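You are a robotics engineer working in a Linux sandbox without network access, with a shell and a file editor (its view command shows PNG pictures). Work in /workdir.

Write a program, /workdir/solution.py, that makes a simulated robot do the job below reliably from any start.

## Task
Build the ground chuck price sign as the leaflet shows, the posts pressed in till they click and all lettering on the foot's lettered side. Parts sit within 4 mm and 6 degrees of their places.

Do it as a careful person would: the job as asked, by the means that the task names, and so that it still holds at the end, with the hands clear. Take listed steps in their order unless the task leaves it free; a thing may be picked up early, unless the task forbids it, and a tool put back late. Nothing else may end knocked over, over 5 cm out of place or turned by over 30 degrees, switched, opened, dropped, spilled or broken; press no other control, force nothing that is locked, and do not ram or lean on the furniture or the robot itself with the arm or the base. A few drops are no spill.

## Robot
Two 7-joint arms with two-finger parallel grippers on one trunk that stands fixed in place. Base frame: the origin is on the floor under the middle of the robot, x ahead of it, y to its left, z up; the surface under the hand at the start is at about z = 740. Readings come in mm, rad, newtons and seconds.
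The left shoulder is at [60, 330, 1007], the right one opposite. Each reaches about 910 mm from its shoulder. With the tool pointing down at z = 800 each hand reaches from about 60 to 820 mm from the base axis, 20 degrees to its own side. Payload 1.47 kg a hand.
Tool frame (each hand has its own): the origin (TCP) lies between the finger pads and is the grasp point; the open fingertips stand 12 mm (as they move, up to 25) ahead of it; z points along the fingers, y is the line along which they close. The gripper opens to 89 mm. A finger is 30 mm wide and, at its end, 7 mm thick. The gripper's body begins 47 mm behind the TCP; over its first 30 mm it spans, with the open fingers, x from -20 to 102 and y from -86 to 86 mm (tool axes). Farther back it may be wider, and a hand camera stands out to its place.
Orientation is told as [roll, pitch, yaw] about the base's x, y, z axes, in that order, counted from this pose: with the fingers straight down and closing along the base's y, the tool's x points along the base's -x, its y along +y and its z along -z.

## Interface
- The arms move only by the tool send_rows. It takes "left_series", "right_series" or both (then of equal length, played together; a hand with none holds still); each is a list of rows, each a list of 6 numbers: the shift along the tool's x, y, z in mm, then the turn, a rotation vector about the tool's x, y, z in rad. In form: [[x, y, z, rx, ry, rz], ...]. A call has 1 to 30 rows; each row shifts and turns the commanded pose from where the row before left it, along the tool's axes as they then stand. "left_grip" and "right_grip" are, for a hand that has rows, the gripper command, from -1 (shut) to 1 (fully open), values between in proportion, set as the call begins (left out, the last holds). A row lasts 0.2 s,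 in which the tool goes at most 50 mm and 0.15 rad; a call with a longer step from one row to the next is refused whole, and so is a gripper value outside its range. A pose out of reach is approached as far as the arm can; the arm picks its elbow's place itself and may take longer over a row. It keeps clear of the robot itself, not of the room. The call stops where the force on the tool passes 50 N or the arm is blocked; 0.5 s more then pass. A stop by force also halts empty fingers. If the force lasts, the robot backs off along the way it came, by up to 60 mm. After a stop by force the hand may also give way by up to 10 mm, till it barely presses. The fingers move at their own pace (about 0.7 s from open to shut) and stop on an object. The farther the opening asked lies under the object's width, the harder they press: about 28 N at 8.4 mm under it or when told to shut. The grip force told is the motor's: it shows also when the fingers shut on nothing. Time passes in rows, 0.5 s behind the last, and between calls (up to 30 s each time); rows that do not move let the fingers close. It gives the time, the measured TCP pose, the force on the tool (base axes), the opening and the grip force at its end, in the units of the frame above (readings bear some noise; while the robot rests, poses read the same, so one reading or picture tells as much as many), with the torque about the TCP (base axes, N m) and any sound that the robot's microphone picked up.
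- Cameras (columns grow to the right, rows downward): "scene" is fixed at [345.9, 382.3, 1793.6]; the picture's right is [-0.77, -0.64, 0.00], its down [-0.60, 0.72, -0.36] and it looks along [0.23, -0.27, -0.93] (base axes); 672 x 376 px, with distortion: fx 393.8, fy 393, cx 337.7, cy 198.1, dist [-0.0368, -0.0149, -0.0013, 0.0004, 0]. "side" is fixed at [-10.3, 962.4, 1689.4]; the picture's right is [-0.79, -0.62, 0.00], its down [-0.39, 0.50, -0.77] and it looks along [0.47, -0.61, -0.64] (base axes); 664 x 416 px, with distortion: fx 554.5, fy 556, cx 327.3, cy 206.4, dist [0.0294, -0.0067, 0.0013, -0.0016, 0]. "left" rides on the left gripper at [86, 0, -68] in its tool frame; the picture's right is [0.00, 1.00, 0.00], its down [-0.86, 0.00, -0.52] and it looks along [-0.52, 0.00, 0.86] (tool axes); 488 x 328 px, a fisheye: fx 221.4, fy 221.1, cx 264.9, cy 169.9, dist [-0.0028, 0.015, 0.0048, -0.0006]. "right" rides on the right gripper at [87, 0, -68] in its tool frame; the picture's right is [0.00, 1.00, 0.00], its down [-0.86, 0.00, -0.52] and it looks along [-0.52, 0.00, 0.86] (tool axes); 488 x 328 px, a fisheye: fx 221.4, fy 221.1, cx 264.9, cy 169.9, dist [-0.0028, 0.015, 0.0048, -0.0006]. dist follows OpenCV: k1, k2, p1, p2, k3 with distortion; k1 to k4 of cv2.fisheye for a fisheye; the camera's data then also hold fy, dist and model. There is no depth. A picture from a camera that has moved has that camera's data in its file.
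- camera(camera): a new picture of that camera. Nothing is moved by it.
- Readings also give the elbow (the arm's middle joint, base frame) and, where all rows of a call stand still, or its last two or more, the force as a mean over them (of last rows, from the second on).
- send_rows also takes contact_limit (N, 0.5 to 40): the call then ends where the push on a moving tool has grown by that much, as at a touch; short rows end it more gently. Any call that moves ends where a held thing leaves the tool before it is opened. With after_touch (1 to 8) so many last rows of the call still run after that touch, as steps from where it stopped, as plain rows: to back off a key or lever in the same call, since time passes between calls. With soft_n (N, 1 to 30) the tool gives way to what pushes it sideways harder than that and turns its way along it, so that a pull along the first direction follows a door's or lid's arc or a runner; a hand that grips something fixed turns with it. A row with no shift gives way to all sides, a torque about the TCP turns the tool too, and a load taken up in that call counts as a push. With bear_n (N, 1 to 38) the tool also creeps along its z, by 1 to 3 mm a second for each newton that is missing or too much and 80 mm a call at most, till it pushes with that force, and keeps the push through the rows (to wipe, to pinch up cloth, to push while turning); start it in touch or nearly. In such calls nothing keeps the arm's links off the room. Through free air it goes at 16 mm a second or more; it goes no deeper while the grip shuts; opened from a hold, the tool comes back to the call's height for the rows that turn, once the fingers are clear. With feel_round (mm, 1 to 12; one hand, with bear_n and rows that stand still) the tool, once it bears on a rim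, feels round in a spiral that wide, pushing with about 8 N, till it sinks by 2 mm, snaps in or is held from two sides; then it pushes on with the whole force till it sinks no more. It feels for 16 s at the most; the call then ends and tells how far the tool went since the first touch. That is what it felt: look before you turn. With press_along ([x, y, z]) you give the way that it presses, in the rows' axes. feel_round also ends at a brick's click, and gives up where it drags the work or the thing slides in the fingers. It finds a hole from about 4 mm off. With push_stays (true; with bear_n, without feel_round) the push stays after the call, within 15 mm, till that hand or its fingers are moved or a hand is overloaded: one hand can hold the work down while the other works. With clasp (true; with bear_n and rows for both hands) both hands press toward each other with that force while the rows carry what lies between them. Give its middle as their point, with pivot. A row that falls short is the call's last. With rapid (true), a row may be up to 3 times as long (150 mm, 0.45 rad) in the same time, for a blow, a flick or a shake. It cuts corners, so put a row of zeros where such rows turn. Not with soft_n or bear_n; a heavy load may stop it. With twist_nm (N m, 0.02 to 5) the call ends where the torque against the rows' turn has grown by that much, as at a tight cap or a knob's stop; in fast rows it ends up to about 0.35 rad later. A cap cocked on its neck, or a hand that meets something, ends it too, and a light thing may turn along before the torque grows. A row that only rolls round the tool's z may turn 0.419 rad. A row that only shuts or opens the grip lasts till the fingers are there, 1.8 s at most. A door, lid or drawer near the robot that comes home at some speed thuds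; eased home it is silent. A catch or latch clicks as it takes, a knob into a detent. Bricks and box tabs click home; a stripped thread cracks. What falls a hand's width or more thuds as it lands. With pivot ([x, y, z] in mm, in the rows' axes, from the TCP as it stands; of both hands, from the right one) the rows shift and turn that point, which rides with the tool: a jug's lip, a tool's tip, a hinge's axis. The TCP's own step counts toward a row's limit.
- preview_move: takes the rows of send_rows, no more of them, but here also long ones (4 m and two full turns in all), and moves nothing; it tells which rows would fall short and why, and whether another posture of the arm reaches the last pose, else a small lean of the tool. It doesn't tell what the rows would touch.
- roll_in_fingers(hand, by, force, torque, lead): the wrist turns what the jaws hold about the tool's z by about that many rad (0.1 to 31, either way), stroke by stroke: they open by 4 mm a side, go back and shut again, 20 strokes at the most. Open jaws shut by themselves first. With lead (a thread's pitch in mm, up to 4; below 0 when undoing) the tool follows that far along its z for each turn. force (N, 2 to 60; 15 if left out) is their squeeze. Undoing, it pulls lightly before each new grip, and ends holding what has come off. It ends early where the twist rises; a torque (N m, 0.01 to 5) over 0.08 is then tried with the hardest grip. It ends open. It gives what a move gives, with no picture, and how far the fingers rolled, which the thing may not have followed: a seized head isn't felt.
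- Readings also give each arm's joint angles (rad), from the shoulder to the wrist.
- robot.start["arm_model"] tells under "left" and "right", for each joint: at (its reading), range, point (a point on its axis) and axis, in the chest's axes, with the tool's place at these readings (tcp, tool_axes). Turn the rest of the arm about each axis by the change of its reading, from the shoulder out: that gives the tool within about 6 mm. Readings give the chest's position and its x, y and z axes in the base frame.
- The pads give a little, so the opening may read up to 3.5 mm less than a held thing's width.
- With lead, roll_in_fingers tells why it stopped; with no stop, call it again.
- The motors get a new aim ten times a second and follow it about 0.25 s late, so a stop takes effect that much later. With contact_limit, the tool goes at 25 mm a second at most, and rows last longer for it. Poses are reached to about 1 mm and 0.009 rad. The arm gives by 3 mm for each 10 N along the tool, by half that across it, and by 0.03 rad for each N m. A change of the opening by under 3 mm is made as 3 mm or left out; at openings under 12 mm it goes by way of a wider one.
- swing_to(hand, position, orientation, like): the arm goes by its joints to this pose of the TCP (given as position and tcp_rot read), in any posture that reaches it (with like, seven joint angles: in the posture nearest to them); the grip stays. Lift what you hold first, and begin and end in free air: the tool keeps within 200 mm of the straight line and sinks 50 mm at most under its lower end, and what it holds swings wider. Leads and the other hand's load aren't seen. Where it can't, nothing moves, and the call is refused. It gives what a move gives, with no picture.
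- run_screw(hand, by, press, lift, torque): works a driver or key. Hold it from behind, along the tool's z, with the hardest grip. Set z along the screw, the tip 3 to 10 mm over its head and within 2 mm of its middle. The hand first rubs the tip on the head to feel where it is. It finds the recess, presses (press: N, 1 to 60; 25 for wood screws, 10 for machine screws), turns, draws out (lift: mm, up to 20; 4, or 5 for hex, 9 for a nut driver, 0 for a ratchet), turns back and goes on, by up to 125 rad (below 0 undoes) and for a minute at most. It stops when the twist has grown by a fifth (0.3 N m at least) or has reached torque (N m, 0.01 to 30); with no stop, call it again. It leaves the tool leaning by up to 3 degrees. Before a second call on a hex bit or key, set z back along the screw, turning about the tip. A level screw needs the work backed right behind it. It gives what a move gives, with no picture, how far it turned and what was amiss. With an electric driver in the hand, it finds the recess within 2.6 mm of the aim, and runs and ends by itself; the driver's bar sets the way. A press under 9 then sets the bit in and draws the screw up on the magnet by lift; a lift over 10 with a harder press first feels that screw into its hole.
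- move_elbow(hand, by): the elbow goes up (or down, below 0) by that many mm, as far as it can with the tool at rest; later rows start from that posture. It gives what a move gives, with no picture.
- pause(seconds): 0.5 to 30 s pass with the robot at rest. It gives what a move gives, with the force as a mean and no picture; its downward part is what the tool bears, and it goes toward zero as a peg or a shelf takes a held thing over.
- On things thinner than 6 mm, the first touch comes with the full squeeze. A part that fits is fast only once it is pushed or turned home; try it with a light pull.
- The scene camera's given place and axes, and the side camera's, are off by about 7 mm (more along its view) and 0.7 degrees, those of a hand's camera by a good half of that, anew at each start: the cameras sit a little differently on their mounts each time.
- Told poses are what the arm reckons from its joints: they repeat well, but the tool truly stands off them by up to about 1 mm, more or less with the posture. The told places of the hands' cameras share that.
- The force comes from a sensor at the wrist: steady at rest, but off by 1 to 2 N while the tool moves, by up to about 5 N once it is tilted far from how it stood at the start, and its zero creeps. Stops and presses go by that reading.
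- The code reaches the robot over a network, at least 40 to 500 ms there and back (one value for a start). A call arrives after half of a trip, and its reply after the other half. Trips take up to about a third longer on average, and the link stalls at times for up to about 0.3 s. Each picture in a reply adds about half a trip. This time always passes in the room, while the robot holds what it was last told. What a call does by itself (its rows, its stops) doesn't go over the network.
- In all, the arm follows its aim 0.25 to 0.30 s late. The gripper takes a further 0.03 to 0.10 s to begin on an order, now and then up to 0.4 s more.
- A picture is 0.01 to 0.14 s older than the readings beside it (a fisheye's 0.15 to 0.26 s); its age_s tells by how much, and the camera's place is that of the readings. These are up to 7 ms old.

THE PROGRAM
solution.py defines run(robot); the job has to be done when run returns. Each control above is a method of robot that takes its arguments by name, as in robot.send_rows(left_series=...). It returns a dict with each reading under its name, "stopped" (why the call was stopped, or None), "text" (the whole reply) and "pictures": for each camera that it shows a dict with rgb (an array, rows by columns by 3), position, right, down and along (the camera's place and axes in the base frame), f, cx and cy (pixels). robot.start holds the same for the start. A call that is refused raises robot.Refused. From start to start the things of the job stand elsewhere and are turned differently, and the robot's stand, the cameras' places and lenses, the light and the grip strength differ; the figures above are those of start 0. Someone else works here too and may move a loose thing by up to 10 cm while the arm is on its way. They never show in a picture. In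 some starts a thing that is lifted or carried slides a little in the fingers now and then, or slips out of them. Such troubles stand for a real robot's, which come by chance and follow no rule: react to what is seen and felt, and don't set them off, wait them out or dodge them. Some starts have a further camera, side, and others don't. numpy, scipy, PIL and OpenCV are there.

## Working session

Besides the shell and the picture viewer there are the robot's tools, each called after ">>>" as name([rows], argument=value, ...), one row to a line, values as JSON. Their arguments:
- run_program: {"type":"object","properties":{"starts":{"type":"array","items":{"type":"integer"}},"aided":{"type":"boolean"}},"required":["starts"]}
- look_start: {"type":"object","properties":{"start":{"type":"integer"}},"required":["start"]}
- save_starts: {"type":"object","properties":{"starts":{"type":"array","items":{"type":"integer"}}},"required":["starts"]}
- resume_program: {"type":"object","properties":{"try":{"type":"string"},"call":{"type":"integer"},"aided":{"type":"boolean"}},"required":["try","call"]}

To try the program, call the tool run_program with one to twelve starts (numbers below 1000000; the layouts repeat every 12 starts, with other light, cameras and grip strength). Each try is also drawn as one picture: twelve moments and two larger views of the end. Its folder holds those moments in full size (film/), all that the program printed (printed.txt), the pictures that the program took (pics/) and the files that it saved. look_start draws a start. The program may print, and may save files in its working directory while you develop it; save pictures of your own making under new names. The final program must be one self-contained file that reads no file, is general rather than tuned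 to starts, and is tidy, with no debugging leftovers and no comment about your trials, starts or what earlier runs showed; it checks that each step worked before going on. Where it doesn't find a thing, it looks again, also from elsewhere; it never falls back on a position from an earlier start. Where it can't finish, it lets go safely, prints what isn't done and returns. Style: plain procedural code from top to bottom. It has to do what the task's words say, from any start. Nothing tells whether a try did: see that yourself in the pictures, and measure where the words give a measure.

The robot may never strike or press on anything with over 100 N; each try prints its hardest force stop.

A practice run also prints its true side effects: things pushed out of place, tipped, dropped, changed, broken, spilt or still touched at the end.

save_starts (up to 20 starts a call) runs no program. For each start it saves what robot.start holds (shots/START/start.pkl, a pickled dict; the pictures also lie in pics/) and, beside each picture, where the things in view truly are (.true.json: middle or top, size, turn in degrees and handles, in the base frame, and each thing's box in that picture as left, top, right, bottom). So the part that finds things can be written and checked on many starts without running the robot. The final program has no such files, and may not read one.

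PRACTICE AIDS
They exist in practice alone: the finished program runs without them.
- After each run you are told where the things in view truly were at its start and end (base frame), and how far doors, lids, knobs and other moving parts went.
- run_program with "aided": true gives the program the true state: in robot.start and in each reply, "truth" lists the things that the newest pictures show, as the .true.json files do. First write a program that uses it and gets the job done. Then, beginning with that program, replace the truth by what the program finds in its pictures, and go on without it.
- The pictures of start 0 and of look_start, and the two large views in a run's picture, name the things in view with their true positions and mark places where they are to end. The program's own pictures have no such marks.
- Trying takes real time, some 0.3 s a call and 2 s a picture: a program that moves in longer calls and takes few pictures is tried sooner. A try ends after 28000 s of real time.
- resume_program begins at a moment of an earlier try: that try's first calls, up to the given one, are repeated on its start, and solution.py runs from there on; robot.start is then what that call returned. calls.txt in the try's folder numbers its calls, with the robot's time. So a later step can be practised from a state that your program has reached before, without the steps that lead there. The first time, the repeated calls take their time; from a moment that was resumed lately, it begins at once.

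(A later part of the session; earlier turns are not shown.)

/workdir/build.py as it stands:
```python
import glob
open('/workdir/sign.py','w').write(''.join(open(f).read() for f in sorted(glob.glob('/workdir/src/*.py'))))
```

```bash
cd /workdir && grep -n "end_for_end" src/*.py && cat inject.json && sed -n '/^def measure_held/,/^def /p' src/h_handling.py
```

```text
src/g_looking.py:301:def end_for_end(item):
src/g_looking.py:317:        poses += [item.T @ turn for turn in end_for_end(item)]
src/h_handling.py:154:        poses += [poses[0] @ turn for turn in end_for_end(held.item) if held.item.kind == 'post' and slides is a_lot]
{"36": {"post": [1, 0.5]}, "37": {"post": [1, 1.0], "bar": [1, 0.3]}, "38": {"post": [2, 0.6], "flag": [1, 1.0]}, "39": {"panel": [1, 1.0]}, "40": {"rail": [1, 1.0]}, "41": {"tile": [3, 1.0], "bar": [1, 1.0]}, "42": {"panel": [1, 0.8]}, "43": {"flag": [1, 0.8]}, "44": {"post": [1, 0.3]}, "45": {"rail": [1, 0.8]}, "46": {"bar": [1, 0.6]}, "47": {"tile": [6, 1.0], "panel": [2, 1.0]}, "54": {"put1tile": [1, 2, 15], "put2tile": [6, 3, 0], "putflag": [2, 5, 0]}, "55": {"putpost": [2, 6, 0], "put1tile": [4, 1, -12], "putbar": [2, 3, 6]}, "56": {"putrail": [2, 4, 0], "put1tile": [5, 0, 6], "putpanel": [2, 4, 0]}, "57": {"putpost": [3, 0, 14], "put1tile": [2, 5, 3], "put2tile": [9, -2, 8], "putflag": [1, 0, 12]}, "58": {"putrail": [1, 0, 9], "putpanel": [1, 0, 10], "putbar": [1, 6, 0]}, "59": {"put1tile": [3, -3, 19], "put2tile": [8, 4, 0], "putflag": [2, -4, 6]}, "60": {"putpost": [1, 10, -8], "putrail": [1, 8, 0], "putbar": [1, 9, 5]}, "61": {"post": [1, 0.9], "putpanel": [1, 7, 0], "putflag": [1, 9, 0]}, "62": {"putpost": [3, -9, 0], "putrail": [1, -7, 12], "put1tile": [3, 8, 0]}, "63": {"putpanel": [1, -8, 6], "putbar": [1, -10, -15], "putflag":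 [1, -8, 10]}}def measure_held(hand, views):
    """Finds how a part sits in the fingers, in which it may have slid a little, or a lot."""
    held, tool = S.held[hand], tool_now(hand)
    pads, grip = pose((tip(held.width) - 8) * Z), squared(held.item, held.grip)
    little = [np.eye(4)] + [T for s in (1, -1) for T in (pose(7 * s * X), pose(7 * s * Z), pose(turn=0.15 * s * Y))]
    a_lot = [pose([x, 0, z], a * Y) for x, z, a in product((0, -12, 12, -24, 24), (0, -12, 12), (0, -0.25, 0.25, -0.5, 0.5))]
    for slides, least in ((little, 0.38), (a_lot, 0.25)):
        poses = [tool @ pads @ slide @ inv(pads) @ inv(grip) for slide in slides]
        poses += [poses[0] @ turn for turn in end_for_end(held.item) if held.item.kind == 'post' and slides is a_lot]
        best = best_fit(views, [thing(held.item.kind, T) for T in poses], others_than(held.item), IN_FINGERS, (8, 5, 3, 2, 2), tool)
        if best.quality > least:
            held.item.T, held.grip = best.T, inv(best.T) @ tool
            break
    return best.quality


def show(hand):
```

```bash
cd /workdir; cat solution.py; ls
```

```text
import sys
sys.path.insert(0,'/workdir')
from wrap import run
__pycache__
build.py
dev.py
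edit.py
hooks.py
inject.json
inject.py
lg
lgs
lib0.py
pics
py
runs
shots
sign.py
solution.py
src
start0
tmp
vis0.py
wrap.py
```

```bash
cd /workdir && sed -i '/poses += \[poses\[0\] @ turn for turn in end_for_end(held.item)/d' src/h_handling.py && python build.py && python tmp/lint.py && wc -l sign.py && sed -n 1,420p src/h_handling.py
```

```text
unused []
S unset set() lines 2182 longest 139
2182 sign.py


# ---------------------------------------------------------------- handling parts

IN_FINGERS = (4, 1, 4, 0.012, 0.1, 0.007)  # how far a held part may be off, in the tool's axes
SIGN_DOUBT = (1.0, 1.0, 0.01, 1e-4, 1e-4, 0.005)
TOOL_DOUBT = (0.8, 0.004)
# Tries at setting a part into an opening: how far aside of the aim, and with how many newtons.
PROBES = ((0, 0, 8), (0, 0, 11), (0, 1.5, 13), (0, -1.5, 13), (1.8, 0, 13), (-1.8, 0, 13))


def creep(hand, goal, limit):
    """Moves slowly in a straight line and stops at a touch of `limit` newtons."""
    return straight(hand, goal, 5.0, contact_limit=limit)


def edge_in(hand, goal, limit):
    """Brings open fingers round a part, and tells whether they got there."""
    if not creep(hand, goal, limit) and norm(step_between(tool_now(hand), goal)[:3]) > 1.8:
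        creep(hand, goal, limit)
    return norm(step_between(tool_now(hand), goal)[:3]) < 3.5


def close_on(hand, item, grip, width, skew=0.0):
    """Shuts the fingers, and tells whether they have found a part of that width."""
    set_gap(hand, 0)
    if width - 4.5 < gap_now(hand) < width + 2.5 + 30 * abs(skew):
        S.held[hand] = Record(item=item, grip=grip, width=width, misses=0)
    return S.held[hand] is not None


def let_go(hand, spare=SPARE_GAP):
    width, S.held[hand] = S.held[hand].width, None
    set_gap(hand, width + spare)


def get_clear(hand):
    """Draws a hand back from whatever it is close to."""
    tool, boxes, fixed = tool_now(hand), load_boxes(hand), surroundings(hand)
    if clearance(placed(tool, boxes), fixed) < 15:
        way = max((Z, -tool[:3, 2], unit(Z - tool[:3, 2])),
                  key=lambda w: clearance(placed(pose(np.outer((10, 25, 60), w)) @ tool, boxes), fixed).sum())
        creep(hand, pose(60 * way) @ tool, 12)


def shut_empty(hand):
    """Shuts the fingers, after raising them over anything that may stand between them."""
    for _ in range(4):
        if clearance(placed(tool_now(hand), hand_boxes(0)[:2]), obstacles()) < 10:
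            creep(hand, pose(45 * Z) @ tool_now(hand), 12)
    set_gap(hand, 0)
    if gap_now(hand) > 3:
        set_gap(hand, gap_now(hand) + SPARE_GAP)
        raise Setback(f'something is between the fingers of the {hand} hand')


def touch_top(item, point, way=0 * Z):
    """Sets shut fingertips down on a part, with room to go on along a way; returns that hand, or None."""
    headings = heading_of(item) + np.arange(8) * np.pi / 4
    options = []
    for hand in HANDS:
        outward = unit((point - S.arm[hand].points[1]) * [1, 1, 0])
        leans = np.repeat([0 * Z] + [angle * pose(turn=aside * Z)[:3, :3] @ np.cross(outward, Z)
                                     for angle, aside in product((0.2, 0.35, 0.5, 0.65), (0, -0.8, 0.8, np.pi))], 8, axis=0)
        tools = pose(point, leans) @ pose(turn=np.outer(np.resize(headings, len(leans)), Z)) @ POINTING_DOWN @ pose(-tip(0) * Z)
        coming, going = (postures(hand, tools, line, hand_boxes(0), obstacles(item), 1) for line in (40 * Z, way))
        cost = coming.cost + going.cost + 12 * norm(leans, axis=1) + effort(hand, coming.outer)
        options += [(cost[k], hand, tools[k], coming.outer[k]) for k in cheapest(cost, 1)]
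    if not options:
        return None
    _, hand, tool, posture = min(options, key=lambda option: option[0])
    shut_empty(hand)
    travel(hand, posture)
    straight(hand, pose(40 * Z) @ tool)
    if not creep(hand, pose(-9 * Z) @ tool, 4):
        forget(item)
        raise Setback(f'the fingers felt no {item.kind}')
    return hand


def bearing_down(hand, force):
    return {'bear_n': force, 'press_along': (-tool_now(hand)[2, :3]).tolist()}


def lift_off(hand):
    """Takes a hand up from a press. The second move takes up what the arm had given under the load."""
    above = pose(40 * Z) @ tool_now(hand)
    straight(hand, above, 20)
    straight(hand, above)


def drag(item):
    """Draws a part that no grip fits on into open room, with the fingertips on its top."""
    boxes, fixed, middle = boxes_of([item]), boxes_of(others_than(item)), put(item.T, item.shape.boxes[0][:3, 3])[0]
    column = middle + np.arange(200)[:, None] * Z
    top = column[distance_to(column, boxes).min(1) > 0][0]
    headings = heading_of(item) + np.arange(24) * np.pi / 12
    ways = np.array([length * np.array([np.cos(a), np.sin(a), 0]) for length in (20, 45, 80, 130, 190, 260) for a in headings])
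    room = clearance(placed(pose(ways[:, None] * np.linspace(0, 1, 11)[:, None] + Z), boxes), fixed, 35)
    jammed = np.maximum(0, np.minimum(room[:, 0], 0) - room.min(1))
    astray = np.maximum(0, abs(middle + ways - [520, 0, 0])[:, :2] - [170, 440]).sum(1)
    ways = ways[cheapest(6 * jammed - room[:, -1] + norm(ways, axis=1) / 10 + astray / 3, 40)]
    helpful = (way for way in ways if can_pick(item, pose(way) @ item.T, round_about(item)))
    for way in chain(helpful, ways):
        if hand := touch_top(item, top, way):
            shift(hand, way, 6, **bearing_down(hand, 6))
            lift_off(hand)
            item.T, S.views = pose(way) @ item.T, []
            return
    raise Setback(f'no hand can reach the {item.kind}')


def pick_up(item, plan):
    """Takes a resting part and lifts it. One that stays askew in the fingers counts as missed, and is laid down again."""
    hand, grip, rise = plan.hand, S.grips[item.kind].T[plan.index], rise_for(item) * Z
    set_gap(hand, plan.width + plan.spare)
    travel(hand, plan.posture)
    seen = best_fit(look(hand), [thing(item.kind, item.T)], others_than(item), (2, 2, 0.01, 1e-4, 1e-4, 0.01))
    if seen.seen > 12 and (seen.quality < 0.25 or norm(middle_of(seen) - middle_of(item)) > 5):
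        raise Setback(f'the {item.kind} has moved')
    item.home, S.views = about_middle(seen, pose(turn=plan.skew * Z)), []
    goal = item.home @ grip
    straight(hand, pose(rise) @ goal)
    got_there = edge_in(hand, goal, 6)
    item.bumps = 0 if got_there else item.bumps + 1
    if not (got_there and close_on(hand, item, grip, plan.width, plan.skew)):
        set_gap(hand, plan.width + plan.spare)
        shift(hand, rise)
        raise Setback(f'the {hand} hand missed the {item.kind}')
    held = S.held[hand]
    if plan.skew and gap_now(hand) > plan.width + 1.2:
        item.home, held.width, held.misses = seen.T, gap_now(hand), 2
    held.grip = inv(item.home) @ tool_now(hand)
    if creep(hand, pose(rise) @ goal, 20):
        raise Setback(f'the {item.kind} caught on something')


def squared(item, grip):
    """A grip with the part flat and centred between the pads."""
    closing, at = np.round(grip[:3, 1]), grip[:3, 3]
    square = pose(turn=np.cross(grip[:3, 1], closing)) @ grip
    square[:3, 3] = at - closing * ((at - item.shape.middle) @ closing)
    return square


def measure_held(hand, views):
    """Finds how a part sits in the fingers, in which it may have slid a little, or a lot."""
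    held, tool = S.held[hand], tool_now(hand)
    pads, grip = pose((tip(held.width) - 8) * Z), squared(held.item, held.grip)
    little = [np.eye(4)] + [T for s in (1, -1) for T in (pose(7 * s * X), pose(7 * s * Z), pose(turn=0.15 * s * Y))]
    a_lot = [pose([x, 0, z], a * Y) for x, z, a in product((0, -12, 12, -24, 24), (0, -12, 12), (0, -0.25, 0.25, -0.5, 0.5))]
    for slides, least in ((little, 0.38), (a_lot, 0.25)):
        poses = [tool @ pads @ slide @ inv(pads) @ inv(grip) for slide in slides]
        best = best_fit(views, [thing(held.item.kind, T) for T in poses], others_than(held.item), IN_FINGERS, (8, 5, 3, 2, 2), tool)
        if best.quality > least:
            held.item.T, held.grip = best.T, inv(best.T) @ tool
            break
    return best.quality


def show(hand):
    """Holds a part's lettered face before the other hand's camera, and reads it."""
    held, item = S.held[hand], S.held[hand].item
    toward = unit(np.array([-0.1, -np.sign(S.arm[hand].points[1, 1]), 0.3]))
    T = meeting_poses(item)
    cost = unhandiness(hand, T @ held.grip) ** 2 + 3 * (1 + T[:, :3, 1] @ toward)
    k = cheapest(cost, 80)
    rated = postures(hand, T[k] @ held.grip, 0 * Z, load_boxes(hand), obstacles(), 35)
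    held.misses += 1
    for n in cheapest(rated.cost + cost[k] + effort(hand, rated.inner), 12)[held.misses - 1::3]:
        travel(hand, rated.inner[n])
        if view_of([OTHER[hand]], face_points(item), -item.T[:3, 1], 0.5, (170, 230)):
            break
    views = look(*HANDS)
    measure_held(hand, views)
    read_lettering(item, views)
    if item.sign:
        held.misses = 0


def hand_over(giver, plan):
    """Passes the held part to the other hand."""
    held, taker = S.held[giver], OTHER[giver]
    item = held.item
    set_gap(taker, plan.width + SPARE_GAP)
    travel(giver, plan.giving)
    travel(taker, plan.taking, make_way=False)
    measure_held(giver, look(*HANDS))
    if room_for_two(held.grip, held.width, Record(T=plan.grip[None], width=np.array([plan.width])))[0] < 1:
        raise Setback(f'the {item.kind} has slid in the fingers')
    goal = item.T @ plan.grip
    straight(taker, goal @ pose(-RISE * Z))
    if not (edge_in(taker, goal, 5) and close_on(taker, item, plan.grip, plan.width)):
        set_gap(taker, plan.width + SPARE_GAP)
        straight(taker, goal @ pose(-RISE * Z))
        held.misses += 1
        raise Setback(f'the {taker} hand missed the {item.kind}')
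    let_go(giver)
    straight(giver, tool_now(giver) @ pose(-60 * Z))


def set_down(hand, goal):
    """Lowers the tool till its load rests; if that stops on the rim of a holder's pocket, it feels about."""
    for *offset, force in PROBES:
        creep(hand, pose([*offset, -3]) @ goal, force / 2)
        height = tool_now(hand)[2, 3] - goal[2, 3]
        if height < 6:
            return
        straight(hand, pose([*offset, height + 5]) @ goal)


def lay_down(hand, at_home):
    """Lays the held part on a free spot within easy reach, or back where it was."""
    held, item = S.held[hand], S.held[hand].item
    rests = np.array([resting(item.kind, rest @ flip, TABLE) for rest in (ON_FACE, ON_SIDE, UPRIGHT) for flip in (UPRIGHT, FACING_AWAY)])
    rests = rests[(rests @ held.grip)[:, 2, 2] < -0.3]
    spots = np.array([pose([x, y, 0], a * Z) for x, y, a in product((380, 440, 500), range(-400, 401, 50), np.arange(8) * np.pi / 4)])
    T = np.concatenate([item.home[None], (spots[:, None] @ rests).reshape(-1, 4, 4)])
    middles = put(T, item.shape.middle)[:, 0]
    room = clearance(placed(T, item.shape.boxes), obstacles()[len(ROOM):], 70)
    cost = np.where(room > 20, abs(middles - [440, 0, TABLE]) @ [0.004, 0.002, 0.2] - room / 25, np.inf)
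    cost[0] = -10 if at_home else 10
    k = np.union1d(cheapest(cost, 200), [0])
    rated = postures(hand, T[k] @ held.grip, RISE * Z, finger_room(held.width, 8), obstacles(), -1.5)
    for n in cheapest(rated.cost + cost[k], 1):
        travel(hand, rated.outer[n])
        set_down(hand, T[k[n]] @ held.grip)
        break
    else:
        creep(hand, pose((TABLE - tool_now(hand)[2, 3]) * Z) @ tool_now(hand), 4)
    let_go(hand, 8)
    shift(hand, RISE * Z)
    item.T, S.views = on_the_table(item, item.T) if item.T[2, 3] < TABLE else item.T, []


def measure_sign(views):
    """Fits the sign, as far as it is built, to the views; returns how well it fits."""
    fit(views, [(S.sign, SIGN_DOUBT)], S.things, (5, 4, 3, 2, 2), TOOL_DOUBT)
    return sum(t.quality * t.seen for t in S.sign) / (sum(t.seen for t in S.sign) + 1e-6)


def seated_pose(seat, height):
    return S.foot.T @ pose(height * Z) @ seat


def height_over(item, seat):
    return (inv(S.foot.T @ seat) @ item.T)[2, 3]


def take_aim(hand, plan):
    """Measures the sign and the held part with both cameras, and checks that the plan still holds."""
    views = look(*HANDS)
    if measure_sign(views) < 0.2:
        forget(S.foot)
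        raise Setback('the sign is not where it was')
    measure_held(hand, views)
    slide = step_between(plan.grip, S.held[hand].grip)
    if norm(slide[:3]) > 6 or norm(slide[3:]) > 0.12:
        raise Setback(f'the {S.held[hand].item.kind} has slid in the fingers')


def sign_front():
    """The level direction from the sign toward the robot."""
    return -S.foot.T[:3, 1] * np.sign(S.foot.T[0, 1])


def watch(hand, item, plan):
    """Brings the free hand's camera to where it sees the part enter its seat, across the sight of the other camera."""
    held, entry = S.held[hand], seated_pose(plan.seat, SEATS[item.kind][1] + 3)
    half = item.shape.boxes[0][4, :3]
    points = put(entry, np.array(list(product((-half[0], half[0]), (-half[1] - 4, half[1] + 4), (0, 12)))))
    lowered = np.concatenate([np.concatenate([link_boxes(hand, q[None])[0], placed(forward(hand, q[None])[0][0], load_boxes(hand))])
                              for q in (plan.inner, (plan.inner + plan.outer) / 2)])
    screens = np.concatenate([obstacles(), link_boxes(hand, plan.outer[None])[0], placed(entry @ held.grip, hand_boxes(held.width))])
    distances = (170, 260) if half[0] < 60 else (220, 300)
    along, front = S.foot.T[:3, 0], sign_front()
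    along = along * np.sign(along @ S.arm[OTHER[hand]].points[1])
    sights = [(2 * along + front + Z, 0.55), (-2 * along + front + Z, 0.55)] * int(abs(held.grip[0, 1]) > 0.5)
    return any(view_of([OTHER[hand]], points, facing, cone, distances, extra=lowered, screens=screens)
               for facing, cone in sights + [(2 * front + Z, 0.7), (front + Z, 1.2)])


def put_in(hand, plan):
    """Lowers the held part into its seat and lets it go there."""
    held, item = S.held[hand], S.held[hand].item
    entry = SEATS[item.kind][1]

    def tool_at(height, offset=(0, 0)):
        return seated_pose(pose([*offset, 0]) @ plan.seat, height) @ held.grip

    S.placing, S.clicks = Record(item=item, seat=plan.seat, has_fallen=True), 0
    travel(hand, plan.outer)
    watch(hand, item, plan)
    take_aim(hand, plan)
    straight(hand, tool_at(arrival(item.kind)), 20)
    for *offset, force in PROBES:
        creep(hand, tool_at(entry + 8), 8)
        take_aim(hand, plan)
        creep(hand, tool_at(entry + 6, offset), 8)
        creep(hand, tool_at(-6, offset), force)
        if height_over(item, plan.seat) < 4.5:
            break
        straight(hand, pose((entry + 8 - height_over(item, plan.seat)) * Z) @ tool_now(hand), 15)
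    else:
        straight(hand, tool_at(arrival(item.kind)), 20)
        held.misses += 1
        forget(S.foot)
        raise Setback(f'the {item.kind} did not go in')
    S.placing.has_fallen = False
    let_go(hand, plan.spare)
    shift(hand, arrival(item.kind) * Z, 25)


def views_of_sign(points, distances=(190, 280)):
    """Views of a piece of the sign from the robot's side, one from the left and one from the right."""
    views = []
    for hand in HANDS:
        park(hand)
        set_gap(hand, OPEN)
    for side in (1, -1):
        hand = view_of(nearest_hands(points.mean(0)), points, 2.5 * sign_front() + Z + side * S.foot.T[:3, 0], 0.5, distances)
        views += look(hand) if hand else []
    return views


def seen_at_seat(item, seat, views, has_fallen=False):
    """The best match for a part in or over its seat, and whether that is in the seat."""
    measure_sign(views)
    heights = range(0, SEATS[item.kind][1] + 8 if has_fallen else 7, 6)
    doubt = (1.5, 1, 2, 0.004 if item.kind in ('rail', 'bar') else 0.02, 0.02, 0.02)
    best = best_fit(views, [thing(item.kind, seated_pose(seat, height)) for height in heights], others_than(item), doubt,
                    frame=S.foot.T)
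    error = step_between(seated_pose(seat, 0), best.T)
    return best, best.quality > (0.33 if has_fallen else 0.22) and norm(error[:3]) < 3.8 and norm(error[3:]) < 0.08


def check_seat(item, seat, has_fallen):
    """Adds a part that has left the hand over the sign to the sign, if it is seen in its seat."""
    item.T, S.things, S.placing = seated_pose(seat, 0), others_than(item) + [item], None
    views = look(*HANDS)
    best, is_seated = seen_at_seat(item, seat, views, has_fallen)
    if not is_seated:
        views = views_of_sign(corners(boxes_of([item])[:1]) + 15 * sign_front())
        best, is_seated = seen_at_seat(item, seat, views, has_fallen)
    if not is_seated:
        item.T = best.T
        if best.quality < (0.4 if has_fallen else 0.25):
            forget(item, views)
        raise Setback(f'the {item.kind} is not in its seat')
    item.T = seated_pose(seat, 0)
    S.sign.append(item)
    S.unpressed = item if item.kind == 'post' and not S.clicks else None


def press_home(post):
    """Presses on a post's top with shut fingers until it clicks."""
    hand = touch_top(post, put(post.T, post.shape.size * Z)[0])
    if hand is None:
        raise Setback('no hand can press the post')
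    for force in (20, 29, 38, 38):
        if not S.clicks:
            act('send_rows', **{hand + '_series': [[0.0] * 6] * 10}, **bearing_down(hand, force))
    lift_off(hand)
    if not S.clicks:
        post.tried.append(('press', hand))
        if sum(what == 'press' for what, _ in post.tried) < 3:
            raise Setback('the post did not click')
        print('Not sure: a post was pressed as hard as the hand may, but no click was heard.')
    S.unpressed = None
```

>>> run_program(starts=[55,57,58,60,61,62,63], aided=true)

```text
start 55: the program ran to its end; ended at 1668 s after 973 calls; force stops 0; side effects: none; picture: runs/021_start55/film.png
truly, at the start (base frame, mm): price rail middle [679.0, 275.0, 751.0], turned -84.0 degrees; dollar tile middle [461.0, -59.0, 746.0], turned -129.0 degrees; figure three tile middle [373.0, -110.0, 746.0], turned 27.0 degrees; point tile middle [361.0, -344.0, 746.0], turned 124.0 degrees; figure nine tile middle [716.0, -61.0, 746.0], turned -167.0 degrees; figure eight tile middle [701.0, -248.0, 746.0], turned 2.0 degrees; ground chuck panel middle [608.0, 356.0, 774.0], turned -87.0 degrees; cross bar middle [734.0, 300.0, 755.0], turned -87.0 degrees; offer flag middle [722.0, 58.0, 777.0], turned -96.0 degrees; grooved post middle [844.0, -183.0, 828.0], turned -108.0 degrees; grooved post middle [826.0, -240.0, 828.0], turned -108.0 degrees; ground round panel middle [508.0, 330.0, 774.0], turned -90.0 degrees; panel holder middle [508.0, 330.0, 748.0], turned -90.0 degrees; figure six tile middle [528.0, -426.0, 780.0], turned -90.0 degrees; panel holder middle [608.0, 356.0, 748.0], turned -87.0 degrees; sign foot middle [608.0, 0.0, 758.0], turned -90.0 degrees
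truly, at the end (base frame, mm): price rail middle [608.0, -1.0, 787.0], turned -90.0 degrees; dollar tile middle [608.0, 77.0, 818.0], turned -90.0 degrees; figure three tile middle [608.0, 38.0, 818.0], turned -90.0 degrees; point tile middle [608.0, -1.0, 818.0], turned -90.0 degrees; figure nine tile middle [608.0, -39.0, 818.0], turned -90.0 degrees; figure eight tile middle [608.0, -79.0, 818.0], turned -90.0 degrees; ground chuck panel middle [608.0, 0.0, 876.0], turned -90.0 degrees; cross bar middle [608.0, 0.0, 918.0], turned -90.0 degrees; offer flag middle [608.0, -1.0, 949.0], turned -90.0 degrees; grooved post middle [608.0, -115.0, 835.0], turned -90.0 degrees; grooved post middle [608.0, 115.0, 835.0], turned -90.0 degrees; figure six tile middle [528.0, -426.0, 780.0], turned -90.0 degrees; ground round panel middle [508.0, 330.0, 774.0], turned -90.0 degrees; panel holder middle [508.0, 330.0, 748.0], turned -90.0 degrees; figure four tile middle [528.0, -298.0, 781.0], turned -90.0 degrees; tile holder middle [528.0, -330.0, 750.0], turned -90.0 degrees
inject post [616. 109. 941.]
Setback: the post has slid in the fingers.
inject tile [608.  68. 879.]
Setback: the tile has slid in the fingers.
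Setback: the tile has slid in the fingers.
Setback: the tile slipped out of the right hand.
Setback: the panel slipped out of the left hand.
inject bar [611.   5. 958.]
Setback: the bar has slid in the fingers.
The sign is built.
calls 973 pics 198 real 1162 cpu 110 built 12

start 57: the program ran to its end; ended at 2883 s after 1638 calls; force stops 0; side effects: none; picture: runs/021_start57/film.png
truly, at the start (base frame, mm): price rail middle [682.0, 355.0, 751.0], turned -90.0 degrees; dollar tile middle [714.0, -49.0, 746.0], turned -88.0 degrees; figure three tile middle [909.0, -189.0, 746.0], turned 159.0 degrees; point tile middle [426.0, 34.0, 746.0], turned 96.0 degrees; figure nine tile middle [420.0, -73.0, 746.0], turned 172.0 degrees; figure eight tile middle [498.0, -36.0, 746.0], turned -63.0 degrees; ground chuck panel middle [614.0, 330.0, 774.0], turned -94.0 degrees; cross bar middle [747.0, 417.0, 755.0], turned -83.0 degrees; offer flag middle [732.0, 91.0, 777.0], turned -100.0 degrees; grooved post middle [726.0, -276.0, 828.0], turned -84.0 degrees; grooved post middle [733.0, -336.0, 828.0], turned -84.0 degrees; figure four tile middle [528.0, -298.0, 781.0], turned -90.0 degrees; tile holder middle [528.0, -330.0, 750.0], turned -90.0 degrees; ground round panel middle [508.0, 330.0, 774.0], turned -90.0 degrees; figure seven tile middle [633.0, -298.0, 781.0], turned -90.0 degrees; sign foot middle [608.0, 0.0, 758.0], turned -90.0 degrees
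truly, at the end (base frame, mm): price rail middle [608.0, -1.0, 787.0], turned -90.0 degrees; dollar tile middle [609.0, 77.0, 818.0], turned -90.0 degrees; figure three tile middle [608.0, 38.0, 818.0], turned -90.0 degrees; point tile middle [608.0, -1.0, 818.0], turned -90.0 degrees; figure nine tile middle [608.0, -40.0, 818.0], turned -90.0 degrees; figure eight tile middle [609.0, -79.0, 818.0], turned -90.0 degrees; ground chuck panel middle [608.0, 0.0, 876.0], turned -90.0 degrees; cross bar middle [608.0, 0.0, 918.0], turned -90.0 degrees; offer flag middle [608.0, 0.0, 949.0], turned -89.0 degrees; grooved post middle [608.0, 115.0, 835.0], turned 90.0 degrees; grooved post middle [608.0, -115.0, 835.0], turned 90.0 degrees; figure six tile middle [528.0, -426.0, 780.0], turned -90.0 degrees; ground round panel middle [508.0, 330.0, 774.0], turned -90.0 degrees; panel holder middle [508.0, 330.0, 748.0], turned -90.0 degrees; figure four tile middle [528.0, -298.0, 781.0], turned -90.0 degrees; tile holder middle [528.0, -330.0, 750.0], turned -90.0 degrees
Setback: the tile slipped out of the right hand.
Setback: the left hand missed the tile.
inject post [ 608. -101.  960.]
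Setback: the post slipped out of the right hand.
Setback: the post is not in its seat.
inject tile [612. -38. 876.]
Setback: the tile has slid in the fingers.
inject tile [606.  81. 944.]
Setback: the tile slipped out of the left hand.
Setback: the tile is not in its seat.
Setback: the tile may not lie as it seems to.
Setback: the tile has moved.
inject flag [ 608.   14. 1030.]
Setback: the flag slipped out of the left hand.
Setback: the flag is not in its seat.
The sign is built.
calls 1638 pics 312 real 2162 cpu 295 built 12

start 58: the program ran to its end; ended at 3084 s after 1572 calls; force stops 0; side effects: sign chuck was dropped, not set down; sign rail was dropped, not set down; sign bar was dropped, not set down; picture: runs/021_start58/film.png
truly, at the start (base frame, mm): price rail middle [695.0, 331.0, 751.0], turned -95.0 degrees; dollar tile middle [515.0, -543.0, 746.0], turned -113.0 degrees; figure three tile middle [339.0, -83.0, 746.0], turned 33.0 degrees; point tile middle [858.0, -182.0, 746.0], turned 175.0 degrees; figure nine tile middle [481.0, -127.0, 746.0], turned 83.0 degrees; figure eight tile middle [718.0, -146.0, 746.0], turned 136.0 degrees; ground chuck panel middle [611.0, 301.0, 774.0], turned -99.0 degrees; cross bar middle [755.0, 375.0, 755.0], turned 92.0 degrees; offer flag middle [760.0, 37.0, 777.0], turned -109.0 degrees; grooved post middle [707.0, -291.0, 828.0], turned -82.0 degrees; grooved post middle [715.0, -350.0, 828.0], turned -82.0 degrees; figure four tile middle [528.0, -298.0, 781.0], turned -90.0 degrees; ground round panel middle [508.0, 330.0, 774.0], turned -90.0 degrees; tile holder middle [528.0, -330.0, 750.0], turned -90.0 degrees; panel holder middle [508.0, 330.0, 748.0], turned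 -90.0 degrees; figure seven tile middle [633.0, -298.0, 781.0], turned -90.0 degrees
truly, at the end (base frame, mm): price rail middle [608.0, 0.0, 787.0], turned -90.0 degrees; dollar tile middle [609.0, 78.0, 818.0], turned -90.0 degrees; figure three tile middle [609.0, 39.0, 818.0], turned -90.0 degrees; point tile middle [608.0, 0.0, 818.0], turned -90.0 degrees; figure nine tile middle [608.0, -39.0, 818.0], turned -90.0 degrees; figure eight tile middle [608.0, -78.0, 818.0], turned -90.0 degrees; ground chuck panel middle [608.0, 0.0, 876.0], turned -90.0 degrees; cross bar middle [608.0, 0.0, 918.0], turned 90.0 degrees; offer flag middle [609.0, 0.0, 949.0], turned -90.0 degrees; grooved post middle [608.0, 115.0, 835.0], turned 90.0 degrees; grooved post middle [608.0, -115.0, 835.0], turned -90.0 degrees; figure six tile middle [528.0, -426.0, 780.0], turned -90.0 degrees; ground round panel middle [508.0, 330.0, 774.0], turned -90.0 degrees; panel holder middle [508.0, 330.0, 748.0], turned -90.0 degrees; figure four tile middle [528.0, -298.0, 781.0], turned -90.0 degrees; tile holder middle [528.0, -330.0, 750.0], turned -90.0 degrees
inject rail [609.   6. 978.]
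Setback: the rail slipped out of the left hand.
Setback: the rail is not in its seat.
Setback: the tile slipped out of the right hand.
Setback: the tile is not in its seat.
Setback: the right hand missed the tile.
Setback: the tile has moved.
Setback: the tile slipped out of the right hand.
Setback: the tile slipped out of the left hand.
inject panel [ 608.   10. 1008.]
Setback: the panel slipped out of the left hand.
Setback: the panel is not in its seat.
Setback: the left hand missed the panel.
Setback: the left hand missed the panel.
Setback: the left hand missed the panel.
Setback: the panel has slid in the fingers.
inject bar [614.   0. 987.]
Setback: the bar slipped out of the left hand.
Setback: the bar is not in its seat.
Setback: the left hand missed the bar.
Setback: the left hand missed the bar.
The sign is built.
calls 1572 pics 304 real 2108 cpu 199 built 12

start 60: the program ran to its end; ended at 3513 s after 2061 calls; force stops 0; side effects: none; picture: runs/021_start60/film.png
truly, at the start (base frame, mm): price rail middle [663.0, 366.0, 751.0], turned 91.0 degrees; dollar tile middle [381.0, -215.0, 746.0], turned 12.0 degrees; figure three tile middle [586.0, -316.0, 746.0], turned -175.0 degrees; point tile middle [588.0, -197.0, 772.0], turned -106.0 degrees; figure nine tile middle [710.0, 24.0, 746.0], turned -95.0 degrees; figure eight tile middle [730.0, -96.0, 746.0], turned 175.0 degrees; ground chuck panel middle [594.0, 387.0, 774.0], turned -87.0 degrees; cross bar middle [733.0, 433.0, 755.0], turned -88.0 degrees; offer flag middle [725.0, 142.0, 777.0], turned -111.0 degrees; grooved post middle [817.0, -51.0, 828.0], turned -82.0 degrees; grooved post middle [825.0, -110.0, 828.0], turned -82.0 degrees; figure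 four tile middle [528.0, -198.0, 781.0], turned -90.0 degrees; tile holder middle [528.0, -230.0, 750.0], turned -90.0 degrees; figure six tile middle [528.0, -326.0, 780.0], turned -90.0 degrees; figure seven tile middle [633.0, -198.0, 781.0], turned -90.0 degrees; tile holder middle [633.0, -230.0, 750.0], turned -90.0 degrees
truly, at the end (base frame, mm): price rail middle [608.0, 100.0, 787.0], turned -90.0 degrees; dollar tile middle [608.0, 178.0, 818.0], turned -90.0 degrees; figure three tile middle [608.0, 139.0, 818.0], turned -91.0 degrees; point tile middle [607.0, 100.0, 818.0], turned -90.0 degrees; figure nine tile middle [608.0, 61.0, 818.0], turned -90.0 degrees; figure eight tile middle [608.0, 22.0, 818.0], turned -90.0 degrees; ground chuck panel middle [608.0, 100.0, 876.0], turned -90.0 degrees; cross bar middle [608.0, 101.0, 918.0], turned -90.0 degrees; offer flag middle [608.0, 101.0, 949.0], turned -90.0 degrees; grooved post middle [608.0, 215.0, 835.0], turned 90.0 degrees; grooved post middle [608.0, -15.0, 835.0], turned -90.0 degrees; ground round panel middle [508.0, 430.0, 774.0], turned -90.0 degrees; panel holder middle [508.0, 430.0, 748.0], turned -90.0 degrees; figure six tile middle [528.0, -326.0, 780.0], turned -90.0 degrees; panel holder middle [594.0, 387.0, 748.0], turned -87.0 degrees
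inject post [612. 208. 985.]
Setback: the post slipped out of the right hand.
Setback: the post is not in its seat.
inject rail [618.  98. 978.]
Setback: the rail slipped out of the left hand.
Setback: the rail is not in its seat.
Setback: the tile slipped out of the right hand.
inject bar [616. 106. 987.]
Setback: the bar slipped out of the left hand.
Setback: the bar is not in its seat.
Setback: the left hand missed the bar.
Setback: the left hand missed the bar.
Setback: the right hand missed the bar.
Setback: the bar has moved.
Setback: the bar has moved.
Setback: the flag is not where it was.
Setback: the flag has moved.
Setback: the flag has moved.
Setback: the flag has moved.
Setback: the flag has moved.
Setback: the flag has moved.
Setback: the flag is not where it was.
Setback: the left hand missed the flag.
Setback: the flag has moved.
Setback: the flag has moved.
Setback: the flag slipped out of the left hand.
Setback: the left hand missed the flag.
Setback: the flag has moved.
The sign is built.
calls 2061 pics 406 real 2476 cpu 315 built 12

start 61: the program ran to its end; ended at 1668 s after 1000 calls; force stops 0; side effects: sign seven tipped; tile holder1 on the floor; sign seven on the floor; tile holder1 was pushed out of place; sign seven was pushed out of place; picture: runs/021_start61/film.png
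truly, at the start (base frame, mm): price rail middle [688.0, 382.0, 751.0], turned 100.0 degrees; dollar tile middle [400.0, -152.0, 746.0], turned -87.0 degrees; figure three tile middle [681.0, -311.0, 746.0], turned 5.0 degrees; point tile middle [465.0, 12.0, 746.0], turned 100.0 degrees; figure nine tile middle [403.0, -106.0, 746.0], turned 119.0 degrees; figure eight tile middle [886.0, -245.0, 746.0], turned 137.0 degrees; ground chuck panel middle [606.0, 301.0, 774.0], turned -93.0 degrees; cross bar middle [746.0, 345.0, 755.0], turned -90.0 degrees; offer flag middle [727.0, -96.0, 777.0], turned -73.0 degrees; grooved post middle [738.0, -235.0, 828.0], turned -90.0 degrees; grooved post middle [738.0, -295.0, 828.0], turned -90.0 degrees; figure four tile middle [528.0, -298.0, 781.0], turned -90.0 degrees; tile holder middle [528.0, -330.0, 750.0], turned -90.0 degrees; figure six tile middle [528.0, -426.0, 780.0], turned -90.0 degrees; figure seven tile middle [633.0, -298.0, 781.0], turned -90.0 degrees; ground round panel middle [508.0, 330.0, 774.0], turned -90.0 degrees
truly, at the end (base frame, mm): price rail middle [688.0, 382.0, 751.0], turned 100.0 degrees; dollar tile middle [400.0, -152.0, 746.0], turned -87.0 degrees; figure three tile middle [678.0, -635.0, 746.0], turned 61.0 degrees; point tile middle [465.0, 12.0, 746.0], turned 100.0 degrees; figure nine tile middle [403.0, -106.0, 746.0], turned 119.0 degrees; figure eight tile middle [886.0, -245.0, 746.0], turned 137.0 degrees; ground chuck panel middle [606.0, 301.0, 774.0], turned -93.0 degrees; cross bar middle [746.0, 345.0, 755.0], turned -90.0 degrees; offer flag middle [727.0, -96.0, 777.0], turned -75.0 degrees; grooved post middle [647.0, -294.0, 835.0], turned 72.0 degrees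; grooved post middle [738.0, -295.0, 829.0], turned -91.0 degrees; figure six tile middle [515.0, -426.0, 780.0], turned -94.0 degrees; ground round panel middle [508.0, 330.0, 774.0], turned -90.0 degrees; panel holder middle [508.0, 330.0, 748.0], turned -90.0 degrees; figure four tile middle [522.0, -299.0, 781.0], turned -93.0 degrees; tile holder middle [521.0, -331.0, 750.0], turned -93.0 degrees
inject post [ 707. -240. 1019.]
Setback: the post slipped out of the right hand.
Setback: the post is not in its seat.
Setback: the sign is not where it was.
Setback: the sign is not where it was.
Setback: the sign is not where it was.
Setback: the sign is not where it was.
Setback: the sign is not where it was.
Setback: the sign is not where it was.
Setback: the sign is not where it was.
Setback: the sign is not where it was.
Setback: the sign is not where it was.
Setback: the sign is not where it was.
Setback: the sign is not where it was.
Setback: the sign is not where it was.
Setback: the sign is not where it was.
Setback: the sign is not where it was.
Setback: the sign is not where it was.
Setback: the sign is not where it was.
Setback: the sign is not where it was.
Setback: the sign is not where it was.
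Not done: post, rail, tile, panel, bar, flag
calls 1000 pics 226 real 1333 cpu 135 built 2

start 62: the program ran to its end; ended at 1839 s after 1088 calls; force stops 0; side effects: none; picture: runs/021_start62/film.png
truly, at the start (base frame, mm): price rail middle [676.0, 472.0, 751.0], turned -90.0 degrees; dollar tile middle [819.0, -206.0, 746.0], turned 147.0 degrees; figure three tile middle [625.0, -403.0, 772.0], turned 59.0 degrees; point tile middle [580.0, -252.0, 746.0], turned -167.0 degrees; figure nine tile middle [558.0, -439.0, 746.0], turned 47.0 degrees; figure eight tile middle [421.0, -7.0, 746.0], turned 179.0 degrees; ground chuck panel middle [599.0, 466.0, 774.0], turned -83.0 degrees; cross bar middle [735.0, 459.0, 755.0], turned -95.0 degrees; offer flag middle [742.0, 101.0, 777.0], turned -116.0 degrees; grooved post middle [732.0, -136.0, 828.0], turned -94.0 degrees; grooved post middle [728.0, -196.0, 828.0], turned -94.0 degrees; figure four tile middle [528.0, -198.0, 781.0], turned -90.0 degrees; figure seven tile middle [633.0, -198.0, 781.0], turned -90.0 degrees; figure six tile middle [528.0, -326.0, 780.0], turned -90.0 degrees; tile holder middle [528.0, -230.0, 750.0], turned -90.0 degrees; tile holder middle [633.0, -230.0, 750.0], turned -90.0 degrees
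truly, at the end (base frame, mm): price rail middle [608.0, 101.0, 787.0], turned -90.0 degrees; dollar tile middle [609.0, 179.0, 818.0], turned -90.0 degrees; figure three tile middle [608.0, 140.0, 818.0], turned -90.0 degrees; point tile middle [609.0, 101.0, 818.0], turned -90.0 degrees; figure nine tile middle [609.0, 61.0, 818.0], turned -90.0 degrees; figure eight tile middle [609.0, 22.0, 818.0], turned -90.0 degrees; ground chuck panel middle [608.0, 101.0, 876.0], turned -90.0 degrees; cross bar middle [608.0, 101.0, 918.0], turned -90.0 degrees; offer flag middle [608.0, 101.0, 949.0], turned -90.0 degrees; grooved post middle [608.0, 215.0, 835.0], turned -90.0 degrees; grooved post middle [608.0, -15.0, 835.0], turned 90.0 degrees; ground round panel middle [508.0, 430.0, 774.0], turned -90.0 degrees; panel holder middle [508.0, 430.0, 748.0], turned -90.0 degrees; figure six tile middle [528.0, -326.0, 780.0], turned -90.0 degrees; panel holder middle [599.0, 466.0, 748.0], turned -83.0 degrees
inject post [599. -16. 961.]
Setback: the post slipped out of the right hand.
Setback: the right arm could not swing: stopped (right hand): the held thing left the tool; the commanded pose is now the measured one.
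inject rail [601. 110. 977.]
Setback: the rail slipped out of the left hand.
Setback: the rail is not in its seat.
inject tile [616. 100. 942.]
Setback: the tile slipped out of the left hand.
Setback: the tile is not in its seat.
The sign is built.
calls 1088 pics 216 real 1363 cpu 160 built 12

start 63: the program ran to its end; ended at 2621 s after 1599 calls; force stops 0; side effects: none; picture: runs/021_start63/film.png
truly, at the start (base frame, mm): price rail middle [693.0, 395.0, 751.0], turned 101.0 degrees; dollar tile middle [423.0, -86.0, 746.0], turned 120.0 degrees; figure three tile middle [383.0, -342.0, 746.0], turned -72.0 degrees; point tile middle [815.0, -1.0, 746.0], turned -48.0 degrees; figure nine tile middle [457.0, 52.0, 746.0], turned 122.0 degrees; figure eight tile middle [631.0, -562.0, 746.0], turned 102.0 degrees; ground chuck panel middle [607.0, 333.0, 774.0], turned -83.0 degrees; cross bar middle [754.0, 362.0, 755.0], turned -91.0 degrees; offer flag middle [718.0, 12.0, 777.0], turned -100.0 degrees; grooved post middle [726.0, -179.0, 828.0], turned -75.0 degrees; grooved post middle [741.0, -237.0, 828.0], turned -75.0 degrees; figure four tile middle [528.0, -298.0, 781.0], turned -90.0 degrees; ground round panel middle [508.0, 330.0, 774.0], turned -90.0 degrees; tile holder middle [528.0, -330.0, 750.0], turned -90.0 degrees; sign foot middle [608.0, 0.0, 758.0], turned -90.0 degrees; figure seven tile middle [633.0, -298.0, 781.0], turned -90.0 degrees
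truly, at the end (base frame, mm): price rail middle [608.0, 1.0, 787.0], turned -90.0 degrees; dollar tile middle [609.0, 79.0, 818.0], turned -90.0 degrees; figure three tile middle [609.0, 40.0, 818.0], turned -90.0 degrees; point tile middle [608.0, 1.0, 818.0], turned -90.0 degrees; figure nine tile middle [609.0, -37.0, 818.0], turned -90.0 degrees; figure eight tile middle [609.0, -77.0, 818.0], turned -90.0 degrees; ground chuck panel middle [608.0, 0.0, 876.0], turned -90.0 degrees; cross bar middle [608.0, 1.0, 918.0], turned -90.0 degrees; offer flag middle [608.0, 1.0, 949.0], turned -90.0 degrees; grooved post middle [608.0, 115.0, 835.0], turned 90.0 degrees; grooved post middle [608.0, -115.0, 835.0], turned 90.0 degrees; figure six tile middle [528.0, -426.0, 780.0], turned -90.0 degrees; ground round panel middle [508.0, 330.0, 774.0], turned -90.0 degrees; panel holder middle [508.0, 330.0, 748.0], turned -90.0 degrees; figure four tile middle [528.0, -298.0, 781.0], turned -90.0 degrees; tile holder middle [528.0, -330.0, 750.0], turned -90.0 degrees
Setback: the post slipped out of the right hand.
Setback: the post slipped out of the right hand.
Setback: the post is not in its seat.
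Setback: the tile slipped out of the left hand.
Setback: the tile has moved.
Setback: the tile may not lie as it seems to.
inject panel [ 601.    6. 1010.]
Setback: the panel slipped out of the left hand.
Setback: the panel is not in its seat.
inject bar [597. -14. 986.]
Setback: the bar slipped out of the left hand.
Setback: the bar is not in its seat.
inject flag [ 600.   14. 1032.]
Setback: the flag slipped out of the left hand.
Setback: the flag is not in its seat.
The sign is built.
calls 1599 pics 319 real 1926 cpu 235 built 12
```

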